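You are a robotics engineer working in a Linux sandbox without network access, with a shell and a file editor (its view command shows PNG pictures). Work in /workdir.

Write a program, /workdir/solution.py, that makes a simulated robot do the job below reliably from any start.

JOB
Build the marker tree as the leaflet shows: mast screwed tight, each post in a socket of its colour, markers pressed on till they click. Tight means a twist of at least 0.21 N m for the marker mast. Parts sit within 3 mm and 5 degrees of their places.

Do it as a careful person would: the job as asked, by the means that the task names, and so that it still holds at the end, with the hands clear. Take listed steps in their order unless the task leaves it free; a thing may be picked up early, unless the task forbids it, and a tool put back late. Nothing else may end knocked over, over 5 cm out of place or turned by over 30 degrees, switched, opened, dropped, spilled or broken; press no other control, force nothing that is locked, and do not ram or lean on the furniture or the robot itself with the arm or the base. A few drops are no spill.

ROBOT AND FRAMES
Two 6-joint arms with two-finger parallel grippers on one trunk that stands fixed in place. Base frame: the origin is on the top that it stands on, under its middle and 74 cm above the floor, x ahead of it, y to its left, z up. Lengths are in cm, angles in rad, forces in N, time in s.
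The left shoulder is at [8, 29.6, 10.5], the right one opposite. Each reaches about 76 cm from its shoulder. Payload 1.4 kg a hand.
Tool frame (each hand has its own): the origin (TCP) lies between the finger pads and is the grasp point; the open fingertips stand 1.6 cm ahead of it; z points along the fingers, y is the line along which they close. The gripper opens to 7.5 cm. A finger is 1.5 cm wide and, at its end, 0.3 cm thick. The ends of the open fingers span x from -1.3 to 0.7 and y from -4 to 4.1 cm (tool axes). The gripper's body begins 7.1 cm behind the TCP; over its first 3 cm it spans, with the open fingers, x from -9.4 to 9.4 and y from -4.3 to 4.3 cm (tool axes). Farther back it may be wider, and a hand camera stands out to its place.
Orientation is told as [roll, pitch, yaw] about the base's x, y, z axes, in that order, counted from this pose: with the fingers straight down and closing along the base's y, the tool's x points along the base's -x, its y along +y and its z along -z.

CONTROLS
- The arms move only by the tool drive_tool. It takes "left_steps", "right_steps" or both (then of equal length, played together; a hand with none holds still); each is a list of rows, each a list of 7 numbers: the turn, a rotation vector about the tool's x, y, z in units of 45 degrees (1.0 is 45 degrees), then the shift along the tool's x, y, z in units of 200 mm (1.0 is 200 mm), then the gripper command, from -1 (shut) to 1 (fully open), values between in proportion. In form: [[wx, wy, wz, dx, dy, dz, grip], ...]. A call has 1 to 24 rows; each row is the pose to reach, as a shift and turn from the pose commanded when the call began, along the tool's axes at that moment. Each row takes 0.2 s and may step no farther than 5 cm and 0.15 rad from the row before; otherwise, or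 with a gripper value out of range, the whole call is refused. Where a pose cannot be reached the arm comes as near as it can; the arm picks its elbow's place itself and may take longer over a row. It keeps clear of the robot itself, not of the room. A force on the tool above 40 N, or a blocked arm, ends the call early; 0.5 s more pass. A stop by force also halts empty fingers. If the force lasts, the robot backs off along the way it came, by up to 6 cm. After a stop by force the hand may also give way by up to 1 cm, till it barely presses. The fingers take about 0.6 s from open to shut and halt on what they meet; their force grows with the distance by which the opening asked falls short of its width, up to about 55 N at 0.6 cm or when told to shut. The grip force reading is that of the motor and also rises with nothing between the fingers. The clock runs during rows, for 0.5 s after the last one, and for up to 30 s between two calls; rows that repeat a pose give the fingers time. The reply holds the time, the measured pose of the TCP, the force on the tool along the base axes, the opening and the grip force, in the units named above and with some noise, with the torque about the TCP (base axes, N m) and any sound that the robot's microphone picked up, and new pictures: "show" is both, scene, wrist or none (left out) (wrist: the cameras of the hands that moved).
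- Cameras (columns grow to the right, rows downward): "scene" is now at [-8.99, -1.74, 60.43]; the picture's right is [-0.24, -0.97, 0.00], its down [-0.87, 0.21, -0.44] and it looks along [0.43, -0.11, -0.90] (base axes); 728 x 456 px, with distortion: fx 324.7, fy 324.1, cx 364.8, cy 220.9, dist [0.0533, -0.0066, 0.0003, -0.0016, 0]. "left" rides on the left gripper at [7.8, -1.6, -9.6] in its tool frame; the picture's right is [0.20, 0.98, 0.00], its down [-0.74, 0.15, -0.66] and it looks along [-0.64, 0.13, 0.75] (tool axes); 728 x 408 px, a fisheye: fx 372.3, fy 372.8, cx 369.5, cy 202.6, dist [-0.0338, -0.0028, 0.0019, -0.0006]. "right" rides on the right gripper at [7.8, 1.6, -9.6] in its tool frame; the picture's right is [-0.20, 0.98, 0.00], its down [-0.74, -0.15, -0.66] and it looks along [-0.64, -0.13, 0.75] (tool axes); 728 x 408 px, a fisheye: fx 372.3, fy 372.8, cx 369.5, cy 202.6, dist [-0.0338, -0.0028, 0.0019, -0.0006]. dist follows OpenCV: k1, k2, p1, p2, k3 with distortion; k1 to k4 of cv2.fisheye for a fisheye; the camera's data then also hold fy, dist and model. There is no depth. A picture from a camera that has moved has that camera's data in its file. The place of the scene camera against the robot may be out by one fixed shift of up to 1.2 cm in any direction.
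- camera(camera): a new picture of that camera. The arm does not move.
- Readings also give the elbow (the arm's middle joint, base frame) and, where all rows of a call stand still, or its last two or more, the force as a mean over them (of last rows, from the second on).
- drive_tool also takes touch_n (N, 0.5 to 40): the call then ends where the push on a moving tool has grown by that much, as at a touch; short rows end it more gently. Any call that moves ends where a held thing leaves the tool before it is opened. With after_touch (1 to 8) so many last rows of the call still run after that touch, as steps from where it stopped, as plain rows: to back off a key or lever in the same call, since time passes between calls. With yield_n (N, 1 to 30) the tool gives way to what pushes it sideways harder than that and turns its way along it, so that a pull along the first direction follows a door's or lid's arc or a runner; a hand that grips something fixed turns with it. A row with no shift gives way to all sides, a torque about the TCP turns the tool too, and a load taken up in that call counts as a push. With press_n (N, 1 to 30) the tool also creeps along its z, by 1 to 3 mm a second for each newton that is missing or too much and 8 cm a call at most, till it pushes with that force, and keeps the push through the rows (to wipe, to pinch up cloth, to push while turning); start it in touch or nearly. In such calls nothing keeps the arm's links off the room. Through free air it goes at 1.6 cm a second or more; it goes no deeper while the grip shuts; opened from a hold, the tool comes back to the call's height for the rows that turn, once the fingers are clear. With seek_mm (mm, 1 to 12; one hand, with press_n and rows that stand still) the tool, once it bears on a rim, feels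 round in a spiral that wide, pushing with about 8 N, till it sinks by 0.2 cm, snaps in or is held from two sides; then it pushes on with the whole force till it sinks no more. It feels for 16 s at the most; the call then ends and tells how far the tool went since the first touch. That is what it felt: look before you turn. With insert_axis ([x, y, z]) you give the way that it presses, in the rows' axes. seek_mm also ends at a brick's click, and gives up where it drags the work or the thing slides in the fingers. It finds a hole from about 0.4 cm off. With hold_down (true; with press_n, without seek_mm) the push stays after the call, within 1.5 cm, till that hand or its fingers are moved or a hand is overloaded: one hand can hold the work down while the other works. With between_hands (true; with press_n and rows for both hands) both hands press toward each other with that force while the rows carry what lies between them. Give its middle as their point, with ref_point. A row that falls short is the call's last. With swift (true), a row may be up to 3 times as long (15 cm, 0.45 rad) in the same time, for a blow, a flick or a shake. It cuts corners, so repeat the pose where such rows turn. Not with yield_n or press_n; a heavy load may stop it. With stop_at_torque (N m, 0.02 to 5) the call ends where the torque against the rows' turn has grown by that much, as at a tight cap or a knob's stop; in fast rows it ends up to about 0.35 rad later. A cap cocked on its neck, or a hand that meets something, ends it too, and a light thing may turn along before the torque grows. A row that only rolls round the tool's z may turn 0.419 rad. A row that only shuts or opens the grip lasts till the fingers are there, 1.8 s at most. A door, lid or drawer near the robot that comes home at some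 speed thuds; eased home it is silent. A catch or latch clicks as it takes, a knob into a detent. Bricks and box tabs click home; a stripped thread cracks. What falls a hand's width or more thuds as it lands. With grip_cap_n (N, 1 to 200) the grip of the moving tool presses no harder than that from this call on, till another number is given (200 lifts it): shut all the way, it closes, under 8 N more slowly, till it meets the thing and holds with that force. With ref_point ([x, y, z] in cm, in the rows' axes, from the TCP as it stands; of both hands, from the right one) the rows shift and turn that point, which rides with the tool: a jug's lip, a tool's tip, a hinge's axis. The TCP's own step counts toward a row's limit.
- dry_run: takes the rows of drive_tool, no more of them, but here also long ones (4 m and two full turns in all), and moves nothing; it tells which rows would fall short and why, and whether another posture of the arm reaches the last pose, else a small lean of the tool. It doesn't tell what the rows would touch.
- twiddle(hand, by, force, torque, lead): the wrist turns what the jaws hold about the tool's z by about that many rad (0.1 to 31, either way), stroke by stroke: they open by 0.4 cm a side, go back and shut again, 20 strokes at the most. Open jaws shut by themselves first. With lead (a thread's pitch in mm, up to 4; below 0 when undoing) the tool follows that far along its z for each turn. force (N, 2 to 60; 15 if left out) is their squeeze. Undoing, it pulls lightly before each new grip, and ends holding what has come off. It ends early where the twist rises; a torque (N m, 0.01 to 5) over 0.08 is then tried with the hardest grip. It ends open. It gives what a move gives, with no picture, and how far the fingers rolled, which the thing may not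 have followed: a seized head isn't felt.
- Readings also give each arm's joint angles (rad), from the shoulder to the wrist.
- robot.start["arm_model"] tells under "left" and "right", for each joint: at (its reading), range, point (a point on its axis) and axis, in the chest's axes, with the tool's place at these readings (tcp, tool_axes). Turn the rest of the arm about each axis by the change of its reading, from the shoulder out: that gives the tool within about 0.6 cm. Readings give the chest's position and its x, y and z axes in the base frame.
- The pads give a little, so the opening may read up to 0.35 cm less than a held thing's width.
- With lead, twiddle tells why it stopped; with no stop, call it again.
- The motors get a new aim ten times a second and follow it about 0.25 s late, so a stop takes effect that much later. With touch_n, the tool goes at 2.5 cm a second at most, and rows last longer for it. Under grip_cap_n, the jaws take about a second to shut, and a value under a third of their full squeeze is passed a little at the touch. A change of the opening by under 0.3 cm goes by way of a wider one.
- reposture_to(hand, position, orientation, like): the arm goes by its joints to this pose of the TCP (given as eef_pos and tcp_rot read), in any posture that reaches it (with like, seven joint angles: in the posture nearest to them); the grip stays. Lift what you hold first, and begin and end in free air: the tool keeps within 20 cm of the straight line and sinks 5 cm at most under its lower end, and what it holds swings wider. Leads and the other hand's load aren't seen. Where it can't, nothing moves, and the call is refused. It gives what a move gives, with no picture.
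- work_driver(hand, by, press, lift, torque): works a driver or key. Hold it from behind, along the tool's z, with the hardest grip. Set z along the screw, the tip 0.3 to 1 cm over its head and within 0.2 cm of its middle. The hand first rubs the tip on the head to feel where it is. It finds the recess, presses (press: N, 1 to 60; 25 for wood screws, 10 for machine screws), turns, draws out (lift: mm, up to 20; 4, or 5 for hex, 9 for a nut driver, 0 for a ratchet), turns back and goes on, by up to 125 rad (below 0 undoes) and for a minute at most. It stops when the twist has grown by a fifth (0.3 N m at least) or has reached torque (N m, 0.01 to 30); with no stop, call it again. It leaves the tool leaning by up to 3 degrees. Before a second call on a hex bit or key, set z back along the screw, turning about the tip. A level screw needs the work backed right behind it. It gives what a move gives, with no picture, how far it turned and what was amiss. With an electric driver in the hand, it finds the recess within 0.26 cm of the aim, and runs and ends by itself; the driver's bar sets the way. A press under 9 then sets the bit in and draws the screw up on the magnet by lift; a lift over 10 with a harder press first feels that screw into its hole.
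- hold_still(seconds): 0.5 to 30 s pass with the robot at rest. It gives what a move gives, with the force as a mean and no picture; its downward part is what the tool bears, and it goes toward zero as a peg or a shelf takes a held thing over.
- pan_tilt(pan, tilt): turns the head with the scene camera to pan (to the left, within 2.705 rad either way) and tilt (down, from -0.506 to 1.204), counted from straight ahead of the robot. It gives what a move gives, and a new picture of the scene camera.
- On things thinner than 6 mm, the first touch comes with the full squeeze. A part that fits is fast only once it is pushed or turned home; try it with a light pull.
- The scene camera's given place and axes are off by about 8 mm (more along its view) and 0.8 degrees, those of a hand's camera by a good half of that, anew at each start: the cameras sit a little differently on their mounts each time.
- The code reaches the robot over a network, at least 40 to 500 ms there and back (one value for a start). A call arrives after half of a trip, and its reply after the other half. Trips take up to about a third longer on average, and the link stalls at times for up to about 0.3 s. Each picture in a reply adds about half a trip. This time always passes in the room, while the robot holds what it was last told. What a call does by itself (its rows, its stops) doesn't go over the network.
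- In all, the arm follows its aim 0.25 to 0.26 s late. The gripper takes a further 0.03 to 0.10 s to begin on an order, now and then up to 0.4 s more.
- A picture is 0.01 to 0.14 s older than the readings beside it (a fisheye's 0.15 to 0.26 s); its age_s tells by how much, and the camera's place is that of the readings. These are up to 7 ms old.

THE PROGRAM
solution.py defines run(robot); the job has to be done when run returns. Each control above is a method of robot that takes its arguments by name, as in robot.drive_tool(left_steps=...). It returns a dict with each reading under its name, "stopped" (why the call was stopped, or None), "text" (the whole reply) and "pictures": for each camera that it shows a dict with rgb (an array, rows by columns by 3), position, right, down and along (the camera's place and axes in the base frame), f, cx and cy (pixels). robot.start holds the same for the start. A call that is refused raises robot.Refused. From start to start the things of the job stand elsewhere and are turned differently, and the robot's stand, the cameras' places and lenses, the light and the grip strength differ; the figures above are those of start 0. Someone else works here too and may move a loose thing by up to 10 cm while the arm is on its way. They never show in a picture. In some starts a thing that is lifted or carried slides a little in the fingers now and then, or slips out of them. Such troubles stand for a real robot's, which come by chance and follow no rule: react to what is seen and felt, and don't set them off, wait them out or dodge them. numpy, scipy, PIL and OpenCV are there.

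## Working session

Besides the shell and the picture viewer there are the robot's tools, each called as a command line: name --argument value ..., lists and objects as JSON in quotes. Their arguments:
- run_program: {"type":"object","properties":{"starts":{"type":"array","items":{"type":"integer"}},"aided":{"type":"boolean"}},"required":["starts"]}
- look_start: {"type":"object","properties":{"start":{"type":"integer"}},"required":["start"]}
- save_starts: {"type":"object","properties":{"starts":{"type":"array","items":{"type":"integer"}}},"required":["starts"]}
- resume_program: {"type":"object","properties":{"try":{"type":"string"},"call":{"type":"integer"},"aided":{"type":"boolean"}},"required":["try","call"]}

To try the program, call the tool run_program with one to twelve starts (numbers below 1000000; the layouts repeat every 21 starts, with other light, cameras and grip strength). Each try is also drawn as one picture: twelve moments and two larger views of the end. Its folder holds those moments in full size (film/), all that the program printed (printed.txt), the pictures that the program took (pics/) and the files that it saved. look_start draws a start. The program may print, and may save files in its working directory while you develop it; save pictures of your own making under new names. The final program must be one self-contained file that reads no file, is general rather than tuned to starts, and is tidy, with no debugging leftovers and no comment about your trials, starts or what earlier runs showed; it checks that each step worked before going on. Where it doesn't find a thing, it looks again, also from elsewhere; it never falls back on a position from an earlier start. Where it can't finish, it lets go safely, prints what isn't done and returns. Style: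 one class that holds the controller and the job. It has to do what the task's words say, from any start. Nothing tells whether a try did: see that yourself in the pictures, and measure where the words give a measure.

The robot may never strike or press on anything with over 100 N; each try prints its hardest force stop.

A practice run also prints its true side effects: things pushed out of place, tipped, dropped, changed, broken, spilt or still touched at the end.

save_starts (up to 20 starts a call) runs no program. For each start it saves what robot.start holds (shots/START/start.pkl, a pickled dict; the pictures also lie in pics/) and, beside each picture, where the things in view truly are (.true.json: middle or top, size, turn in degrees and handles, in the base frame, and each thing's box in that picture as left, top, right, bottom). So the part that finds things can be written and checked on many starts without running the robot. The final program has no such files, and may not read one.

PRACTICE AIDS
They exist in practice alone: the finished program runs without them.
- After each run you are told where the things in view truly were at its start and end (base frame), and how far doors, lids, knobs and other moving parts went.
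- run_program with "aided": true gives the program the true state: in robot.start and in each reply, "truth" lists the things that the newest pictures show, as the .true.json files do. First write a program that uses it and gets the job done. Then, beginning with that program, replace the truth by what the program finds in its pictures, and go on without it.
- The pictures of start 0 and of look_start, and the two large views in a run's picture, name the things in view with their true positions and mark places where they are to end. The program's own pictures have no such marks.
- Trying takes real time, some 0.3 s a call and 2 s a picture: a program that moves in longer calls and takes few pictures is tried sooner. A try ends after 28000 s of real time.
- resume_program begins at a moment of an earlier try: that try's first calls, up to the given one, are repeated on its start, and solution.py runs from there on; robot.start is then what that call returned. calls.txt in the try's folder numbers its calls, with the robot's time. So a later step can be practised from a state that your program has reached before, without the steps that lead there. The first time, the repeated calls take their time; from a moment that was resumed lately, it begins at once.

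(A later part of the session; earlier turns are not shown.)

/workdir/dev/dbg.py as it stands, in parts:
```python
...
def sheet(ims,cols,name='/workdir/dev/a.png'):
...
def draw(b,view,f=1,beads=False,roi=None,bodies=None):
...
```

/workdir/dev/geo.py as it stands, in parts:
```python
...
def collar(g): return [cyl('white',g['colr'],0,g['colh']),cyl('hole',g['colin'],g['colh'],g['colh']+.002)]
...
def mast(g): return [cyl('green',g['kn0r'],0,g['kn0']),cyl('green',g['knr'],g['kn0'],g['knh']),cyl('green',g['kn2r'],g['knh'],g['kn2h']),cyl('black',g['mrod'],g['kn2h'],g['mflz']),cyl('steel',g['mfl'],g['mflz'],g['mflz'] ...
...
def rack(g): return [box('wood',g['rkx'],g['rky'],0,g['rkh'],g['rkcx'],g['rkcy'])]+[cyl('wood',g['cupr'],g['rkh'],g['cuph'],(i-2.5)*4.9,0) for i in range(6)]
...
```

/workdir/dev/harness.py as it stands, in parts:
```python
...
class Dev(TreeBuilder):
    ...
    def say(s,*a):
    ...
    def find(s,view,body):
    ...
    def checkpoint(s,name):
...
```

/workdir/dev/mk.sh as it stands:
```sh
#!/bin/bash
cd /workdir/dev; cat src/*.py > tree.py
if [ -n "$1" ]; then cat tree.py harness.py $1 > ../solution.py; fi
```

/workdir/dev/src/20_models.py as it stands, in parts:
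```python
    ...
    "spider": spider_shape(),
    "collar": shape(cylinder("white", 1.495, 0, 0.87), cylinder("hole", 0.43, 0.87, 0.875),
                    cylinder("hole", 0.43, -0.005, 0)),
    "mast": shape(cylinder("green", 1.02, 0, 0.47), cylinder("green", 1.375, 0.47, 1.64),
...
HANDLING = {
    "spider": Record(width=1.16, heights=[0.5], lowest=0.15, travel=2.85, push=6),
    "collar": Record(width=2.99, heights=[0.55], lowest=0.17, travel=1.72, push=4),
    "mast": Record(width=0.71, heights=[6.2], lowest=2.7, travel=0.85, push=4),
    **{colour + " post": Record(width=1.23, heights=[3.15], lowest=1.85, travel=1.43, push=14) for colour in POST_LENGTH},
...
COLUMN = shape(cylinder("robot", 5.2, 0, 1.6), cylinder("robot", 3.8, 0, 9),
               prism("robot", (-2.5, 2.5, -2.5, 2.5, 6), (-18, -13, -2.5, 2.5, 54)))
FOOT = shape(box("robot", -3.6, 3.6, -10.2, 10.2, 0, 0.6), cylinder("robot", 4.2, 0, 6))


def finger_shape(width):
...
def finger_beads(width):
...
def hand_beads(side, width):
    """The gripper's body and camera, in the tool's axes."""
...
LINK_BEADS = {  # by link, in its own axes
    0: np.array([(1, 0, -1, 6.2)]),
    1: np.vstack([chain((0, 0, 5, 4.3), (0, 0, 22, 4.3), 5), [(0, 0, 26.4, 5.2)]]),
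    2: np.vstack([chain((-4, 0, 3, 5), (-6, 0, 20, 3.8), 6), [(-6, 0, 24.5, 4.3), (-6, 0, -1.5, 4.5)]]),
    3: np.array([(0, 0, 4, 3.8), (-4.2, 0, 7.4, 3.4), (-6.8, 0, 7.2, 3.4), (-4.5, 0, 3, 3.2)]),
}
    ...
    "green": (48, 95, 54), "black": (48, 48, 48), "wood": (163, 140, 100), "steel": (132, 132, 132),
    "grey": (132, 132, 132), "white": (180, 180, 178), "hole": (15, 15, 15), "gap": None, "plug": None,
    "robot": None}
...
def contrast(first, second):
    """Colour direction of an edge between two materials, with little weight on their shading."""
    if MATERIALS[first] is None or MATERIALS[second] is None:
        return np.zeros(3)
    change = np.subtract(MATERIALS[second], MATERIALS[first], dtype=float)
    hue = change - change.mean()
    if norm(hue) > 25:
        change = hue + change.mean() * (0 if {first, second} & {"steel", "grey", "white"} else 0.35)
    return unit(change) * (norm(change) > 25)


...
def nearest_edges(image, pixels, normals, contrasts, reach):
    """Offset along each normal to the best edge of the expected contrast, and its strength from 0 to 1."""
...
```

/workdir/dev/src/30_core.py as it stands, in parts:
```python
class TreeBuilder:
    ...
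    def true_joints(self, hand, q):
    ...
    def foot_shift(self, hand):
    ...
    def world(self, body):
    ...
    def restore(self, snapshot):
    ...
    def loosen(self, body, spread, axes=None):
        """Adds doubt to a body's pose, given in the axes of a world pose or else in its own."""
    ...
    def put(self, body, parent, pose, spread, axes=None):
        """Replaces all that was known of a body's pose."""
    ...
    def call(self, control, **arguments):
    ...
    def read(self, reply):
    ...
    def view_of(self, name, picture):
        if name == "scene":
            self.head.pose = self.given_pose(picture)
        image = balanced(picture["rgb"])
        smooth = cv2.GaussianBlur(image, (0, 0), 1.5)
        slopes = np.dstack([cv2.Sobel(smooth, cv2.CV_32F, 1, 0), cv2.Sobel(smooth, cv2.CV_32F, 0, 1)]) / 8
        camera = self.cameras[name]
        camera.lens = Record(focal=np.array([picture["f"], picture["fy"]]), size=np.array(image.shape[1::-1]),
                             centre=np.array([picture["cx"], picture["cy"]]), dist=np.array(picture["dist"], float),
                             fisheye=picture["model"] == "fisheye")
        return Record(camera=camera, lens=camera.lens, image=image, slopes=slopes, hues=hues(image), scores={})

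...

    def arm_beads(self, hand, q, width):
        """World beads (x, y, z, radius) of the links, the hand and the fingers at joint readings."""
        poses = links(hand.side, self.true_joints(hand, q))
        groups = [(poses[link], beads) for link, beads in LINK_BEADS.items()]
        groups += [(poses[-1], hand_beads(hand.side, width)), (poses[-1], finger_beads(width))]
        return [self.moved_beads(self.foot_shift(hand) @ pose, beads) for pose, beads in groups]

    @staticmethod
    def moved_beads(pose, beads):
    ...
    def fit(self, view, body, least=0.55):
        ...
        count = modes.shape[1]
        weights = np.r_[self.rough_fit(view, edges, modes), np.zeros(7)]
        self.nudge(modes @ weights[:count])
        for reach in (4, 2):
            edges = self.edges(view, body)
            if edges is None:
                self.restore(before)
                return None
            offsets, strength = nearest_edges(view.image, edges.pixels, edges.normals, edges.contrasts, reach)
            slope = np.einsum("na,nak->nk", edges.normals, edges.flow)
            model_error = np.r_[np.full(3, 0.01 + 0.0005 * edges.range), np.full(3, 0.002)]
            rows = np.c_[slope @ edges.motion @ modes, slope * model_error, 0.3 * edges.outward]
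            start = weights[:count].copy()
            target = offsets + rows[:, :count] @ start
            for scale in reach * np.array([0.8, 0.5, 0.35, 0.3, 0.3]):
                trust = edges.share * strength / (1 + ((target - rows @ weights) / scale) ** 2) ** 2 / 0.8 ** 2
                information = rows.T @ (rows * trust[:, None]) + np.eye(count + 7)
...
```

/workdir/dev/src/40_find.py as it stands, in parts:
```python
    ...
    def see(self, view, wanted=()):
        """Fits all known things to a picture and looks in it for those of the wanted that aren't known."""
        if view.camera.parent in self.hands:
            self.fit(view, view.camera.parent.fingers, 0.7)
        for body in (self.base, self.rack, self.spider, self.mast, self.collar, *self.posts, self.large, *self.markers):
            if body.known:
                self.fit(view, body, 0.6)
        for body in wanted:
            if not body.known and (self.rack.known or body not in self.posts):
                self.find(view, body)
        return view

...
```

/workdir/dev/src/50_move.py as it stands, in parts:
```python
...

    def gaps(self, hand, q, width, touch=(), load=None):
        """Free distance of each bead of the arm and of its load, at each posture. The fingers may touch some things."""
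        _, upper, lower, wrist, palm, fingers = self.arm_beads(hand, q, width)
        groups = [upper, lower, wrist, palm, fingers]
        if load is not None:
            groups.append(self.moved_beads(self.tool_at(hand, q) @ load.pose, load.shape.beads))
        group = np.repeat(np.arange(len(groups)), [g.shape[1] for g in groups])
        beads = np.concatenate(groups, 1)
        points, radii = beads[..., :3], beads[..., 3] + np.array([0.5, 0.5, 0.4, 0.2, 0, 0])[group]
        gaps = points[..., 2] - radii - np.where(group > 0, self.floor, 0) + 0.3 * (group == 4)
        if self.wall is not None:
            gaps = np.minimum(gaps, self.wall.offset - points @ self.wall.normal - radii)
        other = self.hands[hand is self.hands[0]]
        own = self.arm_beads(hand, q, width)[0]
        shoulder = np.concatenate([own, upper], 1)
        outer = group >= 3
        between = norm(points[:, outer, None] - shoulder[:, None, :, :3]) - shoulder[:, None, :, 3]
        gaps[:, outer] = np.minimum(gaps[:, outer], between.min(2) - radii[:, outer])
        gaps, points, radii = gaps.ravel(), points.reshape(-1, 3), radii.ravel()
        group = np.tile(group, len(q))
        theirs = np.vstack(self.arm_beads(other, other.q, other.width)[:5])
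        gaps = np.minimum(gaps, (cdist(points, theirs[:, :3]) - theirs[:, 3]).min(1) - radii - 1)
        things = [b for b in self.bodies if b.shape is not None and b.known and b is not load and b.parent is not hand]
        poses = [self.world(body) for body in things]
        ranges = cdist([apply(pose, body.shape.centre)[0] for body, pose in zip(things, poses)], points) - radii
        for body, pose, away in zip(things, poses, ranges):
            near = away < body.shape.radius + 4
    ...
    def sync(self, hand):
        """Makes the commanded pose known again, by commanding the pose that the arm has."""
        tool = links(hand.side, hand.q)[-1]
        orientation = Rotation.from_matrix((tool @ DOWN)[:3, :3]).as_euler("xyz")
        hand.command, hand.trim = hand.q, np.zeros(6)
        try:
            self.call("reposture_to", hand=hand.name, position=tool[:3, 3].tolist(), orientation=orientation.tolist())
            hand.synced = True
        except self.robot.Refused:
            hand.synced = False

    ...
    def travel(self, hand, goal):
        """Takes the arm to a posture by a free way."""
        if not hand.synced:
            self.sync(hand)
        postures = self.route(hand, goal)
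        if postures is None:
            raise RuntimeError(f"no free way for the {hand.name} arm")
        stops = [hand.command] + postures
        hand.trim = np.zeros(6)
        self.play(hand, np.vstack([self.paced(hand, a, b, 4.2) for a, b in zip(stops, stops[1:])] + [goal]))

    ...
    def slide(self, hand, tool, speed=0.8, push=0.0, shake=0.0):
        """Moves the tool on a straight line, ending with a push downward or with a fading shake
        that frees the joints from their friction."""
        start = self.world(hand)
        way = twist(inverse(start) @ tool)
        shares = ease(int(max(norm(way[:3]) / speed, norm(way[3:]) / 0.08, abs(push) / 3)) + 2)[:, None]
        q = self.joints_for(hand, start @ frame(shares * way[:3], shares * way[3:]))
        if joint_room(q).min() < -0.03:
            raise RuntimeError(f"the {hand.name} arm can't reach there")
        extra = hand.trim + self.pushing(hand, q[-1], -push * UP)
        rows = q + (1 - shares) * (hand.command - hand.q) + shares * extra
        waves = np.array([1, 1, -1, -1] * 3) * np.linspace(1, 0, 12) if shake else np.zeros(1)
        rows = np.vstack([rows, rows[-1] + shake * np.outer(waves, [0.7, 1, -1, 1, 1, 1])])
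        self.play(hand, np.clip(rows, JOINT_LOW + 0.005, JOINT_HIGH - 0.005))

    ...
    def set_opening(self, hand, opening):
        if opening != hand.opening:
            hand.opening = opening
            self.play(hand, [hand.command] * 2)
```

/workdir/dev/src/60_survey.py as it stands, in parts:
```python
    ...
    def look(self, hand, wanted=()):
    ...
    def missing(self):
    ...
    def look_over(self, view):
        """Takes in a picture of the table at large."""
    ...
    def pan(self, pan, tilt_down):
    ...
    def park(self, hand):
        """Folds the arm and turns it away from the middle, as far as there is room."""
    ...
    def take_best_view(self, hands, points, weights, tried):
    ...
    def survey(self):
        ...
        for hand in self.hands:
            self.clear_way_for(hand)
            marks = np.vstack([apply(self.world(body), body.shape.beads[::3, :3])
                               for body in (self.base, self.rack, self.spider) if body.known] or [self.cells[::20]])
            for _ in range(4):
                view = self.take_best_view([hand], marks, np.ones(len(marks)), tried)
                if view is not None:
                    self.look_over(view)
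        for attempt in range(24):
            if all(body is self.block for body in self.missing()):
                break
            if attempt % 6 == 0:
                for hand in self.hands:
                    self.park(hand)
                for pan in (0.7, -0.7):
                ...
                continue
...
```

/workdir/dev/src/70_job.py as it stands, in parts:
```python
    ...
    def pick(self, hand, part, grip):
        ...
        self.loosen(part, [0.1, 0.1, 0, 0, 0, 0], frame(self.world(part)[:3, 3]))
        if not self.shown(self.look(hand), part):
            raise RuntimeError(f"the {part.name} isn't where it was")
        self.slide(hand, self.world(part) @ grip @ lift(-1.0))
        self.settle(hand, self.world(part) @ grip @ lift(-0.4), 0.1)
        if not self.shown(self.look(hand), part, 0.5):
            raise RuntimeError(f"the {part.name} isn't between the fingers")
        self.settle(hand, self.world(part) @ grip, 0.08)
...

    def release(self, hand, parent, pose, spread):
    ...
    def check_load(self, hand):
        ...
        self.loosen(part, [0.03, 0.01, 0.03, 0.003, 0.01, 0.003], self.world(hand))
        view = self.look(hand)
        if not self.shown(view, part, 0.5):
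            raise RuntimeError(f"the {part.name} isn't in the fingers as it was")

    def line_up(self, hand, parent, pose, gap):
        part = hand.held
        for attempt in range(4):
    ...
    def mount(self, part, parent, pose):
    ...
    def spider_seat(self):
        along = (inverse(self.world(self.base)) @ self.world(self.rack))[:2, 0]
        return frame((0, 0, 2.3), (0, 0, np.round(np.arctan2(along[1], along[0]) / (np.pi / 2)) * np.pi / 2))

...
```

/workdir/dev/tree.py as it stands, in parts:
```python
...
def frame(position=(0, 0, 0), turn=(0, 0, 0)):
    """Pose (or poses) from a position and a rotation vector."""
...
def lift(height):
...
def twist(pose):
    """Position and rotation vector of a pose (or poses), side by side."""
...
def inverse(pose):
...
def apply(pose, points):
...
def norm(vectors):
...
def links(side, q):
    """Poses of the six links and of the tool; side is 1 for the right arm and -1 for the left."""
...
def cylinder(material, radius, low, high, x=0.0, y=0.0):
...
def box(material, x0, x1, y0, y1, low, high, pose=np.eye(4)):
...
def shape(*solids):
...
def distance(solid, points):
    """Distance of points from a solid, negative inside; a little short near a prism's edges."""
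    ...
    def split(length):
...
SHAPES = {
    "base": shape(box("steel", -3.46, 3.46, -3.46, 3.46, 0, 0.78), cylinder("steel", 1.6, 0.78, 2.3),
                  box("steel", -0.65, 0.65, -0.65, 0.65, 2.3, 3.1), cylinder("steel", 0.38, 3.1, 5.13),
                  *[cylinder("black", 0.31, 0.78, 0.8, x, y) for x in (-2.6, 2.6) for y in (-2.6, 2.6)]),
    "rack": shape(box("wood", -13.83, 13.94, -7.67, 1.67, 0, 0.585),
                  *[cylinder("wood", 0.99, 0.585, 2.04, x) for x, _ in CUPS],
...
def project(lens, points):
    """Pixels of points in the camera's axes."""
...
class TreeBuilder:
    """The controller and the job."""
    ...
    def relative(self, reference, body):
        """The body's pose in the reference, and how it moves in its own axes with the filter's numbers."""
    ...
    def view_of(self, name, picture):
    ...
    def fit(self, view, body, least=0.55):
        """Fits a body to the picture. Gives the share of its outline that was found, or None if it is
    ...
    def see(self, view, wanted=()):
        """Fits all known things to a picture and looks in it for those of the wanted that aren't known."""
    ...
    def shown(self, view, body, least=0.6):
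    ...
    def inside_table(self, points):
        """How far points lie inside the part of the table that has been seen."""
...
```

```bash
cd /workdir/dev; python - <<'EOF'
import re
def sub(path,a,b,n=1):
    s=open(path).read(); assert s.count(a)>=1,(path,a); open(path,'w').write(s.replace(a,b) if n==0 else s.replace(a,b,n))
# nominal self clearance
sub('src/20_models.py','''FOOT = shape(box("robot", -3.6, 3.6, -10.2, 10.2, 0, 0.6), cylinder("robot", 4.2, 0, 6))
''','''FOOT = shape(box("robot", -3.6, 3.6, -10.2, 10.2, 0, 0.6), cylinder("robot", 4.2, 0, 6))
SHUNNED = [*COLUMN.solids, *(box("robot", 2.4, 9.6, y - 10.2, y + 10.2, 0, 6.7) for y in (-30, 30))]
''')
sub('src/30_core.py','''    def arm_beads(self, hand, q, width):
        """World beads (x, y, z, radius) of the links, the hand and the fingers at joint readings."""
        poses = links(hand.side, self.true_joints(hand, q))
        groups = [(poses[link], beads) for link, beads in LINK_BEADS.items()]
        groups += [(poses[-1], hand_beads(hand.side, width)), (poses[-1], finger_beads(width))]
        return [self.moved_beads(self.foot_shift(hand) @ pose, beads) for pose, beads in groups]
''','''    def arm_beads(self, hand, q, width, true=True):
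        """World beads (x, y, z, radius) of the links, the hand and the fingers at joint readings:
        where they truly are, or else where the robot's controller takes them to be."""
        poses = self.foot_shift(hand) @ links(hand.side, self.true_joints(hand, q)) if true else links(hand.side, q)
        groups = [(poses[link], beads) for link, beads in LINK_BEADS.items()]
        groups += [(poses[-1], hand_beads(hand.side, width)), (poses[-1], finger_beads(width))]
        return [self.moved_beads(pose, beads) for pose, beads in groups]
''')
sub('src/50_move.py','''        _, upper, lower, wrist, palm, fingers = self.arm_beads(hand, q, width)
        groups = [upper, lower, wrist, palm, fingers]
        if load''','''        groups = self.arm_beads(hand, q, width)[1:]
        if load''')
sub('src/50_move.py','''        other = self.hands[hand is self.hands[0]]
        own = self.arm_beads(hand, q, width)[0]
        shoulder = np.concatenate([own, upper], 1)
        outer = group >= 3
        between = norm(points[:, outer, None] - shoulder[:, None, :, :3]) - shoulder[:, None, :, 3]
        gaps[:, outer] = np.minimum(gaps[:, outer], between.min(2) - radii[:, outer])
''','''        other, outer = self.hands[hand is self.hands[0]], (group > 0) & (group < 5)
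        gaps[:, outer] = np.minimum(gaps[:, outer], self.own_gaps(hand, q, width))
''')
sub('src/50_move.py','''    def gaps(self''','''    def own_gaps(self, hand, q, width):
        """How far the beads from the forearm out are from where the controller refuses to go."""
        shoulder, upper, *outer = self.arm_beads(hand, q, width, true=False)
        group = np.repeat(np.arange(len(outer)), [beads.shape[1] for beads in outer])
        beads, inner = np.concatenate(outer, 1), np.concatenate([shoulder, upper], 1)
        points, radii = beads[..., :3], beads[..., 3] + np.array([-0.8, 0, 0.4, 0.5])[group]
        gaps = np.min([distance(solid, points) for solid in SHUNNED], 0)
        between = norm(points[:, group > 1, None] - inner[:, None, :, :3]) - inner[:, None, :, 3]
        gaps[:, group > 1] = np.minimum(gaps[:, group > 1], between.min(2) + 0.3)
        return gaps - radii

    def gaps(self''')
sub('src/50_move.py','''        start = self.world(hand)
        way = twist''','''        self.sync(hand)
        start = self.world(hand)
        way = twist''')
sub('src/50_move.py','''        if not hand.synced:
            self.sync(hand)
        postures''','''        self.sync(hand)
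        postures''')
sub('src/50_move.py','''        """Makes the commanded pose known again, by commanding the pose that the arm has."""
''','''        """Makes the commanded pose known again if it isn't, by commanding the pose that the arm has."""
        if hand.synced:
            return
''')
sub('src/50_move.py','''        if opening != hand.opening:
''','''        if opening != hand.opening:
            self.sync(hand)
''')
s=open('src/60_survey.py').read()
i=s.index("        for attempt in range(24):")
s=s[:i]+'''        self.search([body for body in self.missing() if body is not self.block])

    def search(self, wanted):
        """Looks till the wanted things are known: with the scene camera, and from wherever most is yet to be seen."""
        tried = []
        for attempt in range(25):
            self.floor = 0 if self.mast.known and self.rack.known else 11
            if all(body.known for body in wanted):
                return
            near = cdist(self.cells, [hand.home[:3, 3] for hand in self.hands]).min(1)
            chosen = np.flatnonzero((self.inside_table(self.cells) > -4) & (near < 70))
            places = self.cells[self.random.choice(chosen, 600, p=self.unseen[chosen] / self.unseen[chosen].sum())]
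            if attempt % 4 == 0:
                for hand in self.hands:
                    self.park(hand)
                bearing = np.median(np.arctan2(places[:, 1], places[:, 0] + 25))
                self.look_over(self.pan(bearing + self.random.uniform(-0.3, 0.3), 1.1))
                continue
            view = self.take_best_view(self.hands, places, np.ones(len(places)), tried)
            if view is not None:
                self.look_over(view)
        raise RuntimeError("not found: " + ", ".join(body.name for body in wanted if not body.known))

    def lose(self, part):
        """Gives up a part's place; it is then looked for near that place first."""
        place = self.world(part)[:3, 3]
        self.unseen = 0.003 + np.exp(-(norm((self.cells - place)[:, :2]) / 14) ** 2)
        self.put(part, None, frame(place), np.zeros(6))
        part.known = False
'''
open('src/60_survey.py','w').write(s)
sub('src/70_job.py','''        if not self.shown(self.look(hand), part):
            raise RuntimeError(f"the {part.name} isn't where it was")
''','''        view = self.look(hand)
        if not self.shown(view, part):
            self.lose(part)
            self.find(view, part)
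            raise RuntimeError(f"the {part.name} isn't where it was")
''')
sub('src/70_job.py','frame((0, 0, 2.3), (0, 0, np.round','frame((0, 0, 2.4), (0, 0, np.round')
sub('src/20_models.py','travel=2.85','travel=2.75')
sub('src/20_models.py','travel=1.72','travel=1.62')
sub('src/20_models.py','travel=0.85','travel=0.75')
sub('harness.py'," sync "," ")
EOF
cat > x3.py <<'EOF'
def tries(d,part,parent,seat):
    for k in range(4):
        try:
            if not part.known: d.search([part])
            return d.mount(part,parent,seat)
        except RuntimeError as e:
            if any(h.held for h in d.hands): raise
    raise RuntimeError('gave up')
def run(robot):
    d=restore(robot,'/workdir/runs/008_start1/ck_spider.pkl')
    try:
        seat=lift(3.52); h=tries(d,d.collar,d.base,seat); d.release(h,d.base,seat,[.05,.05,.1,.01,.01,0]); d.look(h); d.say('collar',twist(d.collar.pose)); d.checkpoint('collar')
        seat=lift(4.39); h=tries(d,d.mast,d.base,seat); d.look(h); d.checkpoint('mast')
        for k in range(3):
            o=d.call('twiddle',hand=h.name,by=12.6,force=30,torque=0.4,lead=1.25); d.say({k:v for k,v in o.items() if k.startswith(h.name) or k=='truth'})
            if k==0: d.put(d.mast,d.base,inverse(d.world(d.base))@d.world(d.mast),[.05,.05,.3,.02,.02,0]); h.held=None
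            d.loosen(d.mast,[.01,.01,.3,.01,.01,0]); d.look(h); d.say('mast',twist(d.mast.pose),'tool',d.world(h)[:3,3]-d.world(d.base)[:3,3],h.q)
    except Exception: d.say(_tb.format_exc()); print(_tb.format_exc())
EOF
./mk.sh x3.py
```

```text
(no output)
```

resume_program --try "008_start1" --call 55

```text
start 1: the program ran to its end; ended at 191 s after 18 calls; force stops 0; side effects: none; picture: runs/010_start1/film.png
truly, at the start (base frame, cm): marker spider middle [32.4, 13.1, 1.0], turned 9.0 degrees; clamp collar middle [17.9, 8.2, 0.5], turned -151.0 degrees; red post middle [29.0, -20.7, 3.5], turned -90.0 degrees; blue post middle [29.0, -40.3, 5.6], turned -90.0 degrees; yellow post middle [29.0, -30.5, 4.5], turned -90.0 degrees; red post middle [29.0, -35.4, 3.5], turned -90.0 degrees; blue post middle [29.0, -25.6, 5.6], turned -90.0 degrees; yellow post middle [29.0, -45.2, 4.5], turned -90.0 degrees; marker mast middle [36.5, -10.3, 5.4], turned 9.0 degrees; small marker middle [20.3, -16.5, 1.0], turned 153.0 degrees; small marker middle [36.3, -30.9, 1.0], turned -54.0 degrees; small marker middle [33.6, -26.5, 1.0], turned -51.0 degrees; small marker middle [39.5, -37.3, 1.0], turned 15.0 degrees; small marker middle [24.3, -14.1, 1.0], turned 96.0 degrees; small marker middle [16.9, -32.5, 1.0], turned -55.0 degrees; large marker middle [48.9, 22.8, 1.5], turned 44.0 degrees
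truly, at the end (base frame, cm): marker spider middle [26.8, -8.4, 3.4], turned -90.0 degrees; clamp collar middle [9.2, 5.4, 0.5], turned -149.0 degrees; red post middle [29.0, -20.7, 3.5], turned -90.0 degrees; blue post middle [29.0, -40.3, 5.6], turned -90.0 degrees; yellow post middle [29.0, -30.5, 4.5], turned -90.0 degrees; red post middle [29.0, -35.4, 3.5], turned -90.0 degrees; blue post middle [29.0, -25.6, 5.6], turned -90.0 degrees; yellow post middle [29.0, -45.2, 4.5], turned -90.0 degrees; marker mast middle [36.5, -10.3, 5.4], turned 9.0 degrees; small marker middle [20.3, -16.5, 1.0], turned 153.0 degrees; small marker middle [36.3, -30.9, 1.0], turned -54.0 degrees; small marker middle [33.6, -26.5, 1.0], turned -51.0 degrees; small marker middle [39.5, -37.3, 1.0], turned 15.0 degrees; small marker middle [24.3, -14.1, 1.0], turned 96.0 degrees; small marker middle [16.9, -32.5, 1.0], turned -55.0 degrees; large marker middle [48.9, 22.8, 1.5], turned 44.0 degrees
Traceback (most recent call last):
  File "solution.py", line 1554, in run
    seat=lift(3.52); h=tries(d,d.collar,d.base,seat); d.release(h,d.base,seat,[.05,.05,.1,.01,.01,0]); d.look(h); d.say('collar',twist(d.collar.pose)); d.checkpoint('collar')
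                       ~~~~~^^^^^^^^^^^^^^^^^^^^^^^^
  File "solution.py", line 1550, in tries
    raise RuntimeError('gave up')
RuntimeError: gave up
```

```bash
cd /workdir/runs; cat 010_start1/trace.txt | cut -c1-330
```

```text
[55 150s] mount coll base [0.   0.   3.52]
[55 150s]   plan coll [26.36 -7.44  3.51] ..
[55 150s]     -> (1.72,left,[0.26 0.15 1.81]) cpu 0.4
[55 150s]   pick left coll [0.26 0.15 1.81]
[55 150s]     park righ
[56 153s]     travel left [ 1.14 -0.15  2.18  0.84  1.63  0.19]
[58 157s]     pic 20 left fing:94 base:10 rack:97 spid:97 coll:2 lm18:93 sm25:99 sm30:93
[58 157s]     found coll [8.73 5.43 0.  ] 0.88 tilt 0
[58 157s]     RAISE the collar isn't where it was
[58 157s] mount coll base [0.   0.   3.52]
[58 157s]   plan coll [26.34 -7.45  3.51] ..
[58 157s]     -> (2.20,left,[-0.46  0.    1.79]) cpu 0.3
[58 157s]   pick left coll [-0.46  0.    1.79]
[58 157s]     park righ
[58 157s]     travel left [ 1.28 -0.37  2.4   0.68  1.19 -0.82]
[60 163s]     pic 21 left fing:88 base:27 rack:78 spid:89 mast:66 coll:72 rp19:73 bp20:68 yp21:46 rp22:51 bp23:67 yp24:63 sm25:87 sm27:99 sm29:99 sm30:99
[61 167s]     slide  miss [-0.08 -0.1   0.22] F [ 0.8 -0.5  1.1] w 4.5 
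[62 170s]     slide {'shake': 0.008} miss [-0.01 -0.04  0.  ] F [ 0.3 -1.   1.1] w 4.5 
[63 170s]     pic 22 left fing:86 base:32 rack:84 spid:88 coll:39 rp19:49 bp20:68 yp21:80 rp22:73 bp23:70 yp24:73 sm25:93 sm30:99
[63 170s]     RAISE the collar isn't between the fingers
[63 170s] mount coll base [0.   0.   3.52]
[63 170s]   plan coll [26.33 -7.45  3.51] ..
[63 170s]     -> (2.21,left,[-0.46  0.    1.79]) cpu 0.3
[63 170s]   pick left coll [-0.46  0.    1.79]
[63 170s]     park righ
[63 170s]     travel left [ 1.28 -0.37  2.4   0.68  1.19 -0.82]
[65 174s]     pic 23 left fing:85 base:27 rack:86 spid:90 coll:59 rp19:71 bp20:71 yp21:55 rp22:53 bp23:71 yp24:56 sm25:93 sm27:99 sm29:99 sm30:99
[66 177s]     slide  miss [0.09 0.02 0.13] F [-0.2  0.7  0.6] w 4.5 
[67 180s]     slide {'shake': 0.008} miss [ 0.01  0.04 -0.  ] F [0.7 0.3 0.4] w 4.5 
[68 180s]     pic 24 left fing:86 base:32 rack:81 spid:88 coll:39 rp19:44 bp20:72 yp21:81 rp22:72 bp23:84 yp24:78 sm25:93 sm30:99
[68 180s]     RAISE the collar isn't between the fingers
[68 180s] mount coll base [0.   0.   3.52]
[68 180s]   plan coll [26.34 -7.45  3.51] ..
[68 180s]     -> (2.21,left,[-0.46  0.    1.79]) cpu 0.3
[68 180s]   pick left coll [-0.46  0.    1.79]
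[68 180s]     park righ
[68 180s]     travel left [ 1.28 -0.37  2.4   0.68  1.19 -0.83]
[70 184s]     pic 25 left fing:86 base:29 rack:89 spid:88 mast:72 coll:63 rp19:71 bp20:68 yp21:54 rp22:47 bp23:63 yp24:58 sm25:88 sm27:99 sm29:99 sm30:99
[71 187s]     slide  miss [ 0.08  0.07 -0.08] F [ 1.  -0.8  0. ] w 4.5 
[72 191s]     slide {'shake': 0.008} miss [-0.06 -0.01 -0.11] F [-0.1  0.8  0.2] w 4.5 
[73 191s]     pic 26 left fing:85 base:33 rack:82 spid:90 coll:40 rp19:51 bp20:70 yp21:78 rp22:71 bp23:71 yp24:73 sm25:93 sm30:99
[73 191s]     RAISE the collar isn't between the fingers
[73 191s] Traceback (most recent call last):
  File "solution.py", line 1554, in run
    seat=lift(3.52); h=tries(d,d.collar,d.base,seat); d.release(h,d.base,seat,[.05,.05,.1,.01,.01,0]); d.look(h); d.say('collar',twist(d.collar.pose)); d.checkpoint('collar')
                       ~~~~~^^^^^^^^^^^^^^^^^^^^^^^^
  File "solution.py", line 1550, in tries
    raise RuntimeError('gave up')
RuntimeError: gave up
```

```bash
cd /workdir/dev; cat >> dbg.py <<'EOF'
def load(run,n):
    d,name,p=pickle.load(open(f'/workdir/runs/{run}/v/{n}.pkl','rb')); b=TreeBuilder.__new__(TreeBuilder); b.__dict__.update(d)
    for x in b.bodies:
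        if x.name in SHAPES: x.shape=SHAPES[x.name]
    p=dict(p); p['rgb']=cv2.imdecode(p['rgb'],1); return b,b.view_of(name,p)
def around(b,v,body,half=(90,60),f=4,dots=True):
    c=project(v.lens,apply(b.relative(v.camera,body)[0],body.shape.centre))[0]
    x=int(np.clip(c[0]-half[0],0,v.lens.size[0]-2*half[0])); y=int(np.clip(c[1]-half[1],0,v.lens.size[1]-2*half[1]))
    return draw(b,v,f,roi=(x,y,x+2*half[0],y+2*half[1]),bodies=None if dots else [])
EOF
cat > v.py <<'EOF'
# v.py run n[:part[:half]] ...   overlay after see
from dbg import *
ims=[]
for a in sys.argv[2:]:
    a=a.split(':'); b,v=load(sys.argv[1],a[0]); b.see(v); print(a,{b.bodies[i].name+str(i):int(s*99) for i,s in v.scores.items()})
    if len(a)==1: ims.append(cv2.resize(draw(b,v,2),(728,408),interpolation=cv2.INTER_AREA)); continue
    body=b.bodies[int(a[1])] if a[1].isdigit() else getattr(b,a[1]); h=int(a[2]) if len(a)>2 else 60
    ims.append(np.hstack([cv2.resize(around(b,v,body,(h,h*408//364),4,d),(364,408),interpolation=cv2.INTER_AREA) for d in (False,True)]))
sheet(ims,2)
EOF
rm -f a.png; OMP_NUM_THREADS=1 python v.py 010_start1 21 22 21:collar 22:collar:80 22:base:40 20:base:50
```

```text
['21'] {'fingers5': 88, 'base11': 26, 'rack12': 84, 'spider15': 89, 'mast17': 66, 'collar16': 66, 'red post19': 69, 'blue post20': 68, 'yellow post21': 51, 'red post22': 50, 'blue post23': 66, 'yellow post24': 66, 'small marker25': 93, 'small marker27': 99, 'small marker29': 99, 'small marker30': 99}
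['22'] {'fingers5': 86, 'base11': 36, 'rack12': 85, 'spider15': 89, 'collar16': 37, 'red post19': 48, 'blue post20': 69, 'yellow post21': 80, 'red post22': 70, 'blue post23': 71, 'yellow post24': 71, 'small marker25': 93, 'small marker30': 99}
['21', 'collar'] {'fingers5': 88, 'base11': 26, 'rack12': 84, 'spider15': 89, 'mast17': 66, 'collar16': 66, 'red post19': 69, 'blue post20': 68, 'yellow post21': 51, 'red post22': 50, 'blue post23': 66, 'yellow post24': 66, 'small marker25': 93, 'small marker27': 99, 'small marker29': 99, 'small marker30': 99}
['22', 'collar', '80'] {'fingers5': 86, 'base11': 36, 'rack12': 85, 'spider15': 89, 'collar16': 37, 'red post19': 48, 'blue post20': 69, 'yellow post21': 80, 'red post22': 70, 'blue post23': 71, 'yellow post24': 71, 'small marker25': 93, 'small marker30': 99}
['22', 'base', '40'] {'fingers5': 86, 'base11': 36, 'rack12': 85, 'spider15': 89, 'collar16': 37, 'red post19': 48, 'blue post20': 69, 'yellow post21': 80, 'red post22': 70, 'blue post23': 71, 'yellow post24': 71, 'small marker25': 93, 'small marker30': 99}
['20', 'base', '50'] {'fingers5': 94, 'base11': 10, 'rack12': 99, 'spider15': 98, 'collar16': 2, 'large marker18': 94, 'small marker25': 99, 'small marker30': 94}
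```

View /workdir/dev/a.png

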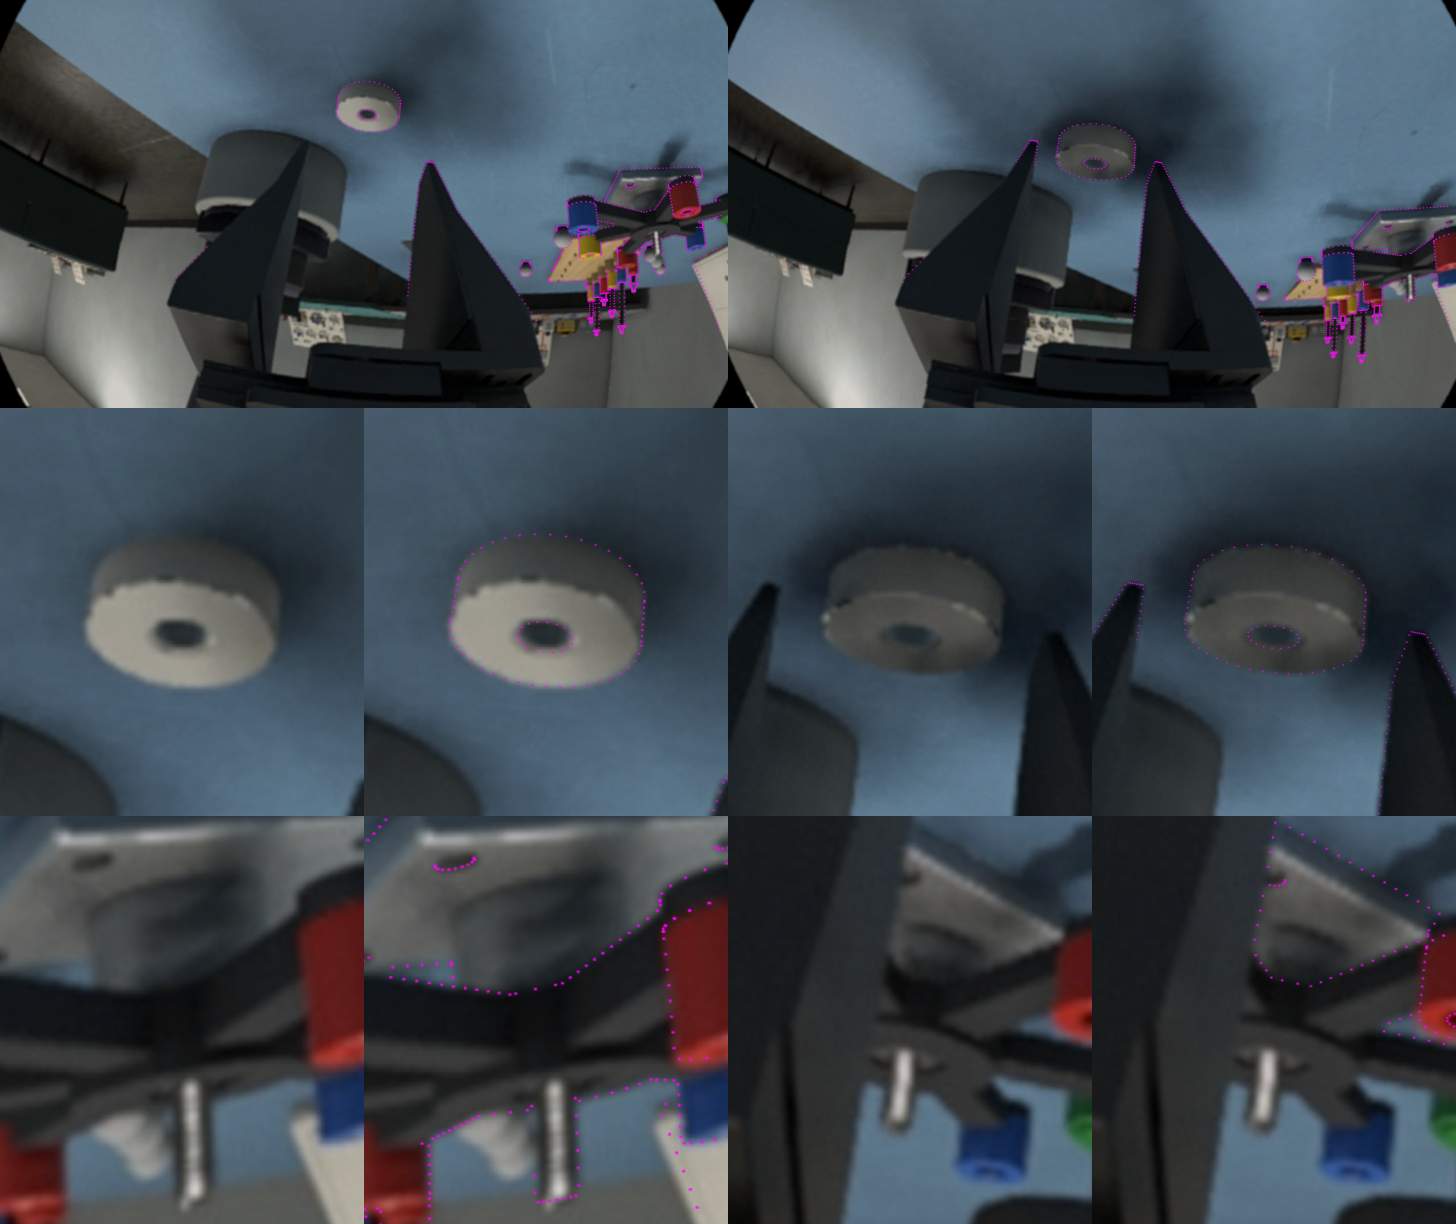

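```bash
cd /workdir/dev; cat > t7.py <<'EOF'
# regression of scores over saved pictures
from dbg import *
import glob,collections
S=collections.defaultdict(list)
for run in sys.argv[1:]:
    for f in sorted(glob.glob(f'../runs/{run}/v/*.pkl')):
        b,v=load(run,f.split('/')[-1][:-4])
        if v.camera.name=='scene': continue
        b.see(v)
        for i,s in v.scores.items():
            r=norm(b.relative(v.camera,b.bodies[i])[0][:3,3]); S[b.bodies[i].name.split()[-1],int(r>25)].append(s)
for k in sorted(S): print(k,len(S[k]),np.percentile(S[k],[10,25,50,75]).round(2))
EOF
OMP_NUM_THREADS=1 python t7.py 008_start0 008_start1 010_start1 > o1.txt; cp -r src src_bak
python - <<'EOF'
def sub(path,a,b):
    s=open(path).read(); assert a in s,(path,a); open(path,'w').write(s.replace(a,b,1))
sub('src/30_core.py','''        smooth = cv2.GaussianBlur(image, (0, 0), 1.5)
''','''        even = image * np.clip(110 / cv2.GaussianBlur(image.mean(2) + 1, (0, 0), 10), 0.8, 2.5)[..., None]
        smooth = cv2.GaussianBlur(even, (0, 0), 1.5)
''')
sub('src/30_core.py','image=image, slopes','image=image, even=even, slopes')
sub('src/30_core.py','nearest_edges(view.image','nearest_edges(view.even')
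sub('src/20_models.py','''cylinder("hole", 0.43, 0.87, 0.875),
                    cylinder("hole", 0.43, -0.005, 0))''','''cylinder("bore", 0.43, 0.87, 0.875),
                    cylinder("bore", 0.43, -0.005, 0))''')
sub('src/20_models.py','"hole": (15, 15, 15),','"hole": (15, 15, 15), "bore": (50, 70, 90),')
EOF
./mk.sh; OMP_NUM_THREADS=1 python t7.py 008_start0 008_start1 010_start1 > o2.txt; paste o1.txt o2.txt
```

```text
('base', 0) 10 [0.41 0.51 0.6  0.73]	('base', 0) 10 [0.51 0.59 0.68 0.77]
('base', 1) 24 [0.31 0.33 0.67 0.75]	('base', 1) 24 [0.47 0.57 0.67 0.76]
('collar', 0) 10 [0.02 0.38 0.52 0.66]	('collar', 0) 10 [0.   0.62 0.76 0.8 ]
('collar', 1) 9 [0.94 0.97 0.97 0.98]	('collar', 1) 9 [0.78 0.79 0.8  0.82]
('fingers', 0) 40 [0.86 0.88 0.91 0.94]	('fingers', 0) 40 [0.86 0.89 0.92 0.94]
('marker', 0) 7 [0.8  0.86 0.9  0.97]	('marker', 0) 7 [0.82 0.86 0.9  0.97]
('marker', 1) 120 [0.8  0.86 0.91 0.95]	('marker', 1) 120 [0.8  0.87 0.92 1.  ]
('mast', 1) 16 [0.37 0.72 0.92 0.93]	('mast', 1) 16 [0.43 0.72 0.91 0.93]
('post', 0) 2 [0.83 0.84 0.86 0.87]	('post', 0) 2 [0.86 0.87 0.87 0.88]
('post', 1) 125 [0.53 0.69 0.84 0.93]	('post', 1) 125 [0.59 0.71 0.86 0.93]
('rack', 1) 27 [0.79 0.81 0.88 0.99]	('rack', 1) 27 [0.76 0.82 0.92 0.99]
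('spider', 0) 10 [0.91 0.91 0.93 0.95]	('spider', 0) 10 [0.9  0.91 0.93 0.95]
('spider', 1) 24 [0.9  0.95 0.98 0.99]	('spider', 1) 24 [0.89 0.96 0.98 0.99]
```

```bash
cd /workdir/dev; cat > ed.py <<'EOF'
def sub(path,a,b):
    path='/workdir/dev/'+path; s=open(path).read(); assert s.count(a)==1,(path,s.count(a),a); open(path,'w').write(s.replace(a,b))
def between(path,start,end,new):
    path='/workdir/dev/'+path; s=open(path).read(); i=s.index(start); j=s.index(end,i+1) if end else len(s); open(path,'w').write(s[:i]+new+s[j:])
EOF
python - <<'EOF'
from ed import *
sub('src/20_models.py','''        change = hue + change.mean() * (0 if {first, second} & {"steel", "grey", "white"} else 0.35)
''','''        pale = {first, second} & {"steel", "grey", "white"} and "bore" not in (first, second)
        change = hue + change.mean() * (0 if pale else 0.35)
''')
sub('src/70_job.py','''if not self.shown(self.look(hand), part, 0.5):
            raise RuntimeError(f"the {part.name} isn't between''','''if not self.shown(self.look(hand), part, 0.4):
            raise RuntimeError(f"the {part.name} isn't between''')
sub('src/40_find.py','''                self.fit(view, body, 0.6)
''','''                near = norm(self.relative(view.camera, body)[0][:3, 3]) < 16
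                self.fit(view, body, 0.45 if near else 0.6)
''')
EOF
./mk.sh x3.py; OMP_NUM_THREADS=1 python t7.py 008_start0 008_start1 010_start1 | head -4
```

```text
('base', 0) 10 [0.51 0.59 0.68 0.77]
('base', 1) 24 [0.47 0.57 0.67 0.76]
('collar', 0) 10 [0.02 0.63 0.72 0.82]
('collar', 1) 9 [0.96 0.96 0.97 0.97]
```

resume_program --try "008_start1" --call 55

```text
start 1: the program ran to its end; ended at 266 s after 41 calls; force stops 0; side effects: none; picture: runs/011_start1/film.png
truly, at the start (base frame, cm): marker spider middle [32.4, 13.1, 1.0], turned 9.0 degrees; clamp collar middle [17.9, 8.2, 0.5], turned -151.0 degrees; red post middle [29.0, -20.7, 3.5], turned -90.0 degrees; blue post middle [29.0, -40.3, 5.6], turned -90.0 degrees; yellow post middle [29.0, -30.5, 4.5], turned -90.0 degrees; red post middle [29.0, -35.4, 3.5], turned -90.0 degrees; blue post middle [29.0, -25.6, 5.6], turned -90.0 degrees; yellow post middle [29.0, -45.2, 4.5], turned -90.0 degrees; marker mast middle [36.5, -10.3, 5.4], turned 9.0 degrees; small marker middle [20.3, -16.5, 1.0], turned 153.0 degrees; small marker middle [36.3, -30.9, 1.0], turned -54.0 degrees; small marker middle [33.6, -26.5, 1.0], turned -51.0 degrees; small marker middle [39.5, -37.3, 1.0], turned 15.0 degrees; small marker middle [24.3, -14.1, 1.0], turned 96.0 degrees; small marker middle [16.9, -32.5, 1.0], turned -55.0 degrees; large marker middle [48.9, 22.8, 1.5], turned 44.0 degrees
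truly, at the end (base frame, cm): marker spider middle [26.8, -8.4, 3.4], turned -90.0 degrees; clamp collar middle [26.7, -7.5, 4.1], turned -83.0 degrees; red post middle [29.0, -20.7, 3.5], turned -90.0 degrees; blue post middle [29.0, -40.3, 5.6], turned -90.0 degrees; yellow post middle [29.0, -30.5, 4.5], turned -90.0 degrees; red post middle [29.0, -35.4, 3.5], turned -90.0 degrees; blue post middle [29.0, -25.6, 5.6], turned -90.0 degrees; yellow post middle [29.0, -45.2, 4.5], turned -90.0 degrees; marker mast middle [36.5, -10.3, 5.4], turned 9.0 degrees; small marker middle [20.3, -16.5, 1.0], turned 153.0 degrees; small marker middle [36.3, -30.9, 1.0], turned -54.0 degrees; small marker middle [33.6, -26.5, 1.0], turned -51.0 degrees; small marker middle [39.5, -37.3, 1.0], turned 15.0 degrees; small marker middle [24.3, -14.1, 1.0], turned 96.0 degrees; small marker middle [16.9, -32.5, 1.0], turned -55.0 degrees; leaflet middle [58.8, -19.8, 13.3], turned -96.0 degrees
checkpoint collar call 96
Traceback (most recent call last):
  File "solution.py", line 1558, in run
    seat=lift(4.39); h=tries(d,d.mast,d.base,seat); d.look(h); d.checkpoint('mast')
                       ~~~~~^^^^^^^^^^^^^^^^^^^^^^
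  File "solution.py", line 1553, in tries
    raise RuntimeError('gave up')
RuntimeError: gave up
```

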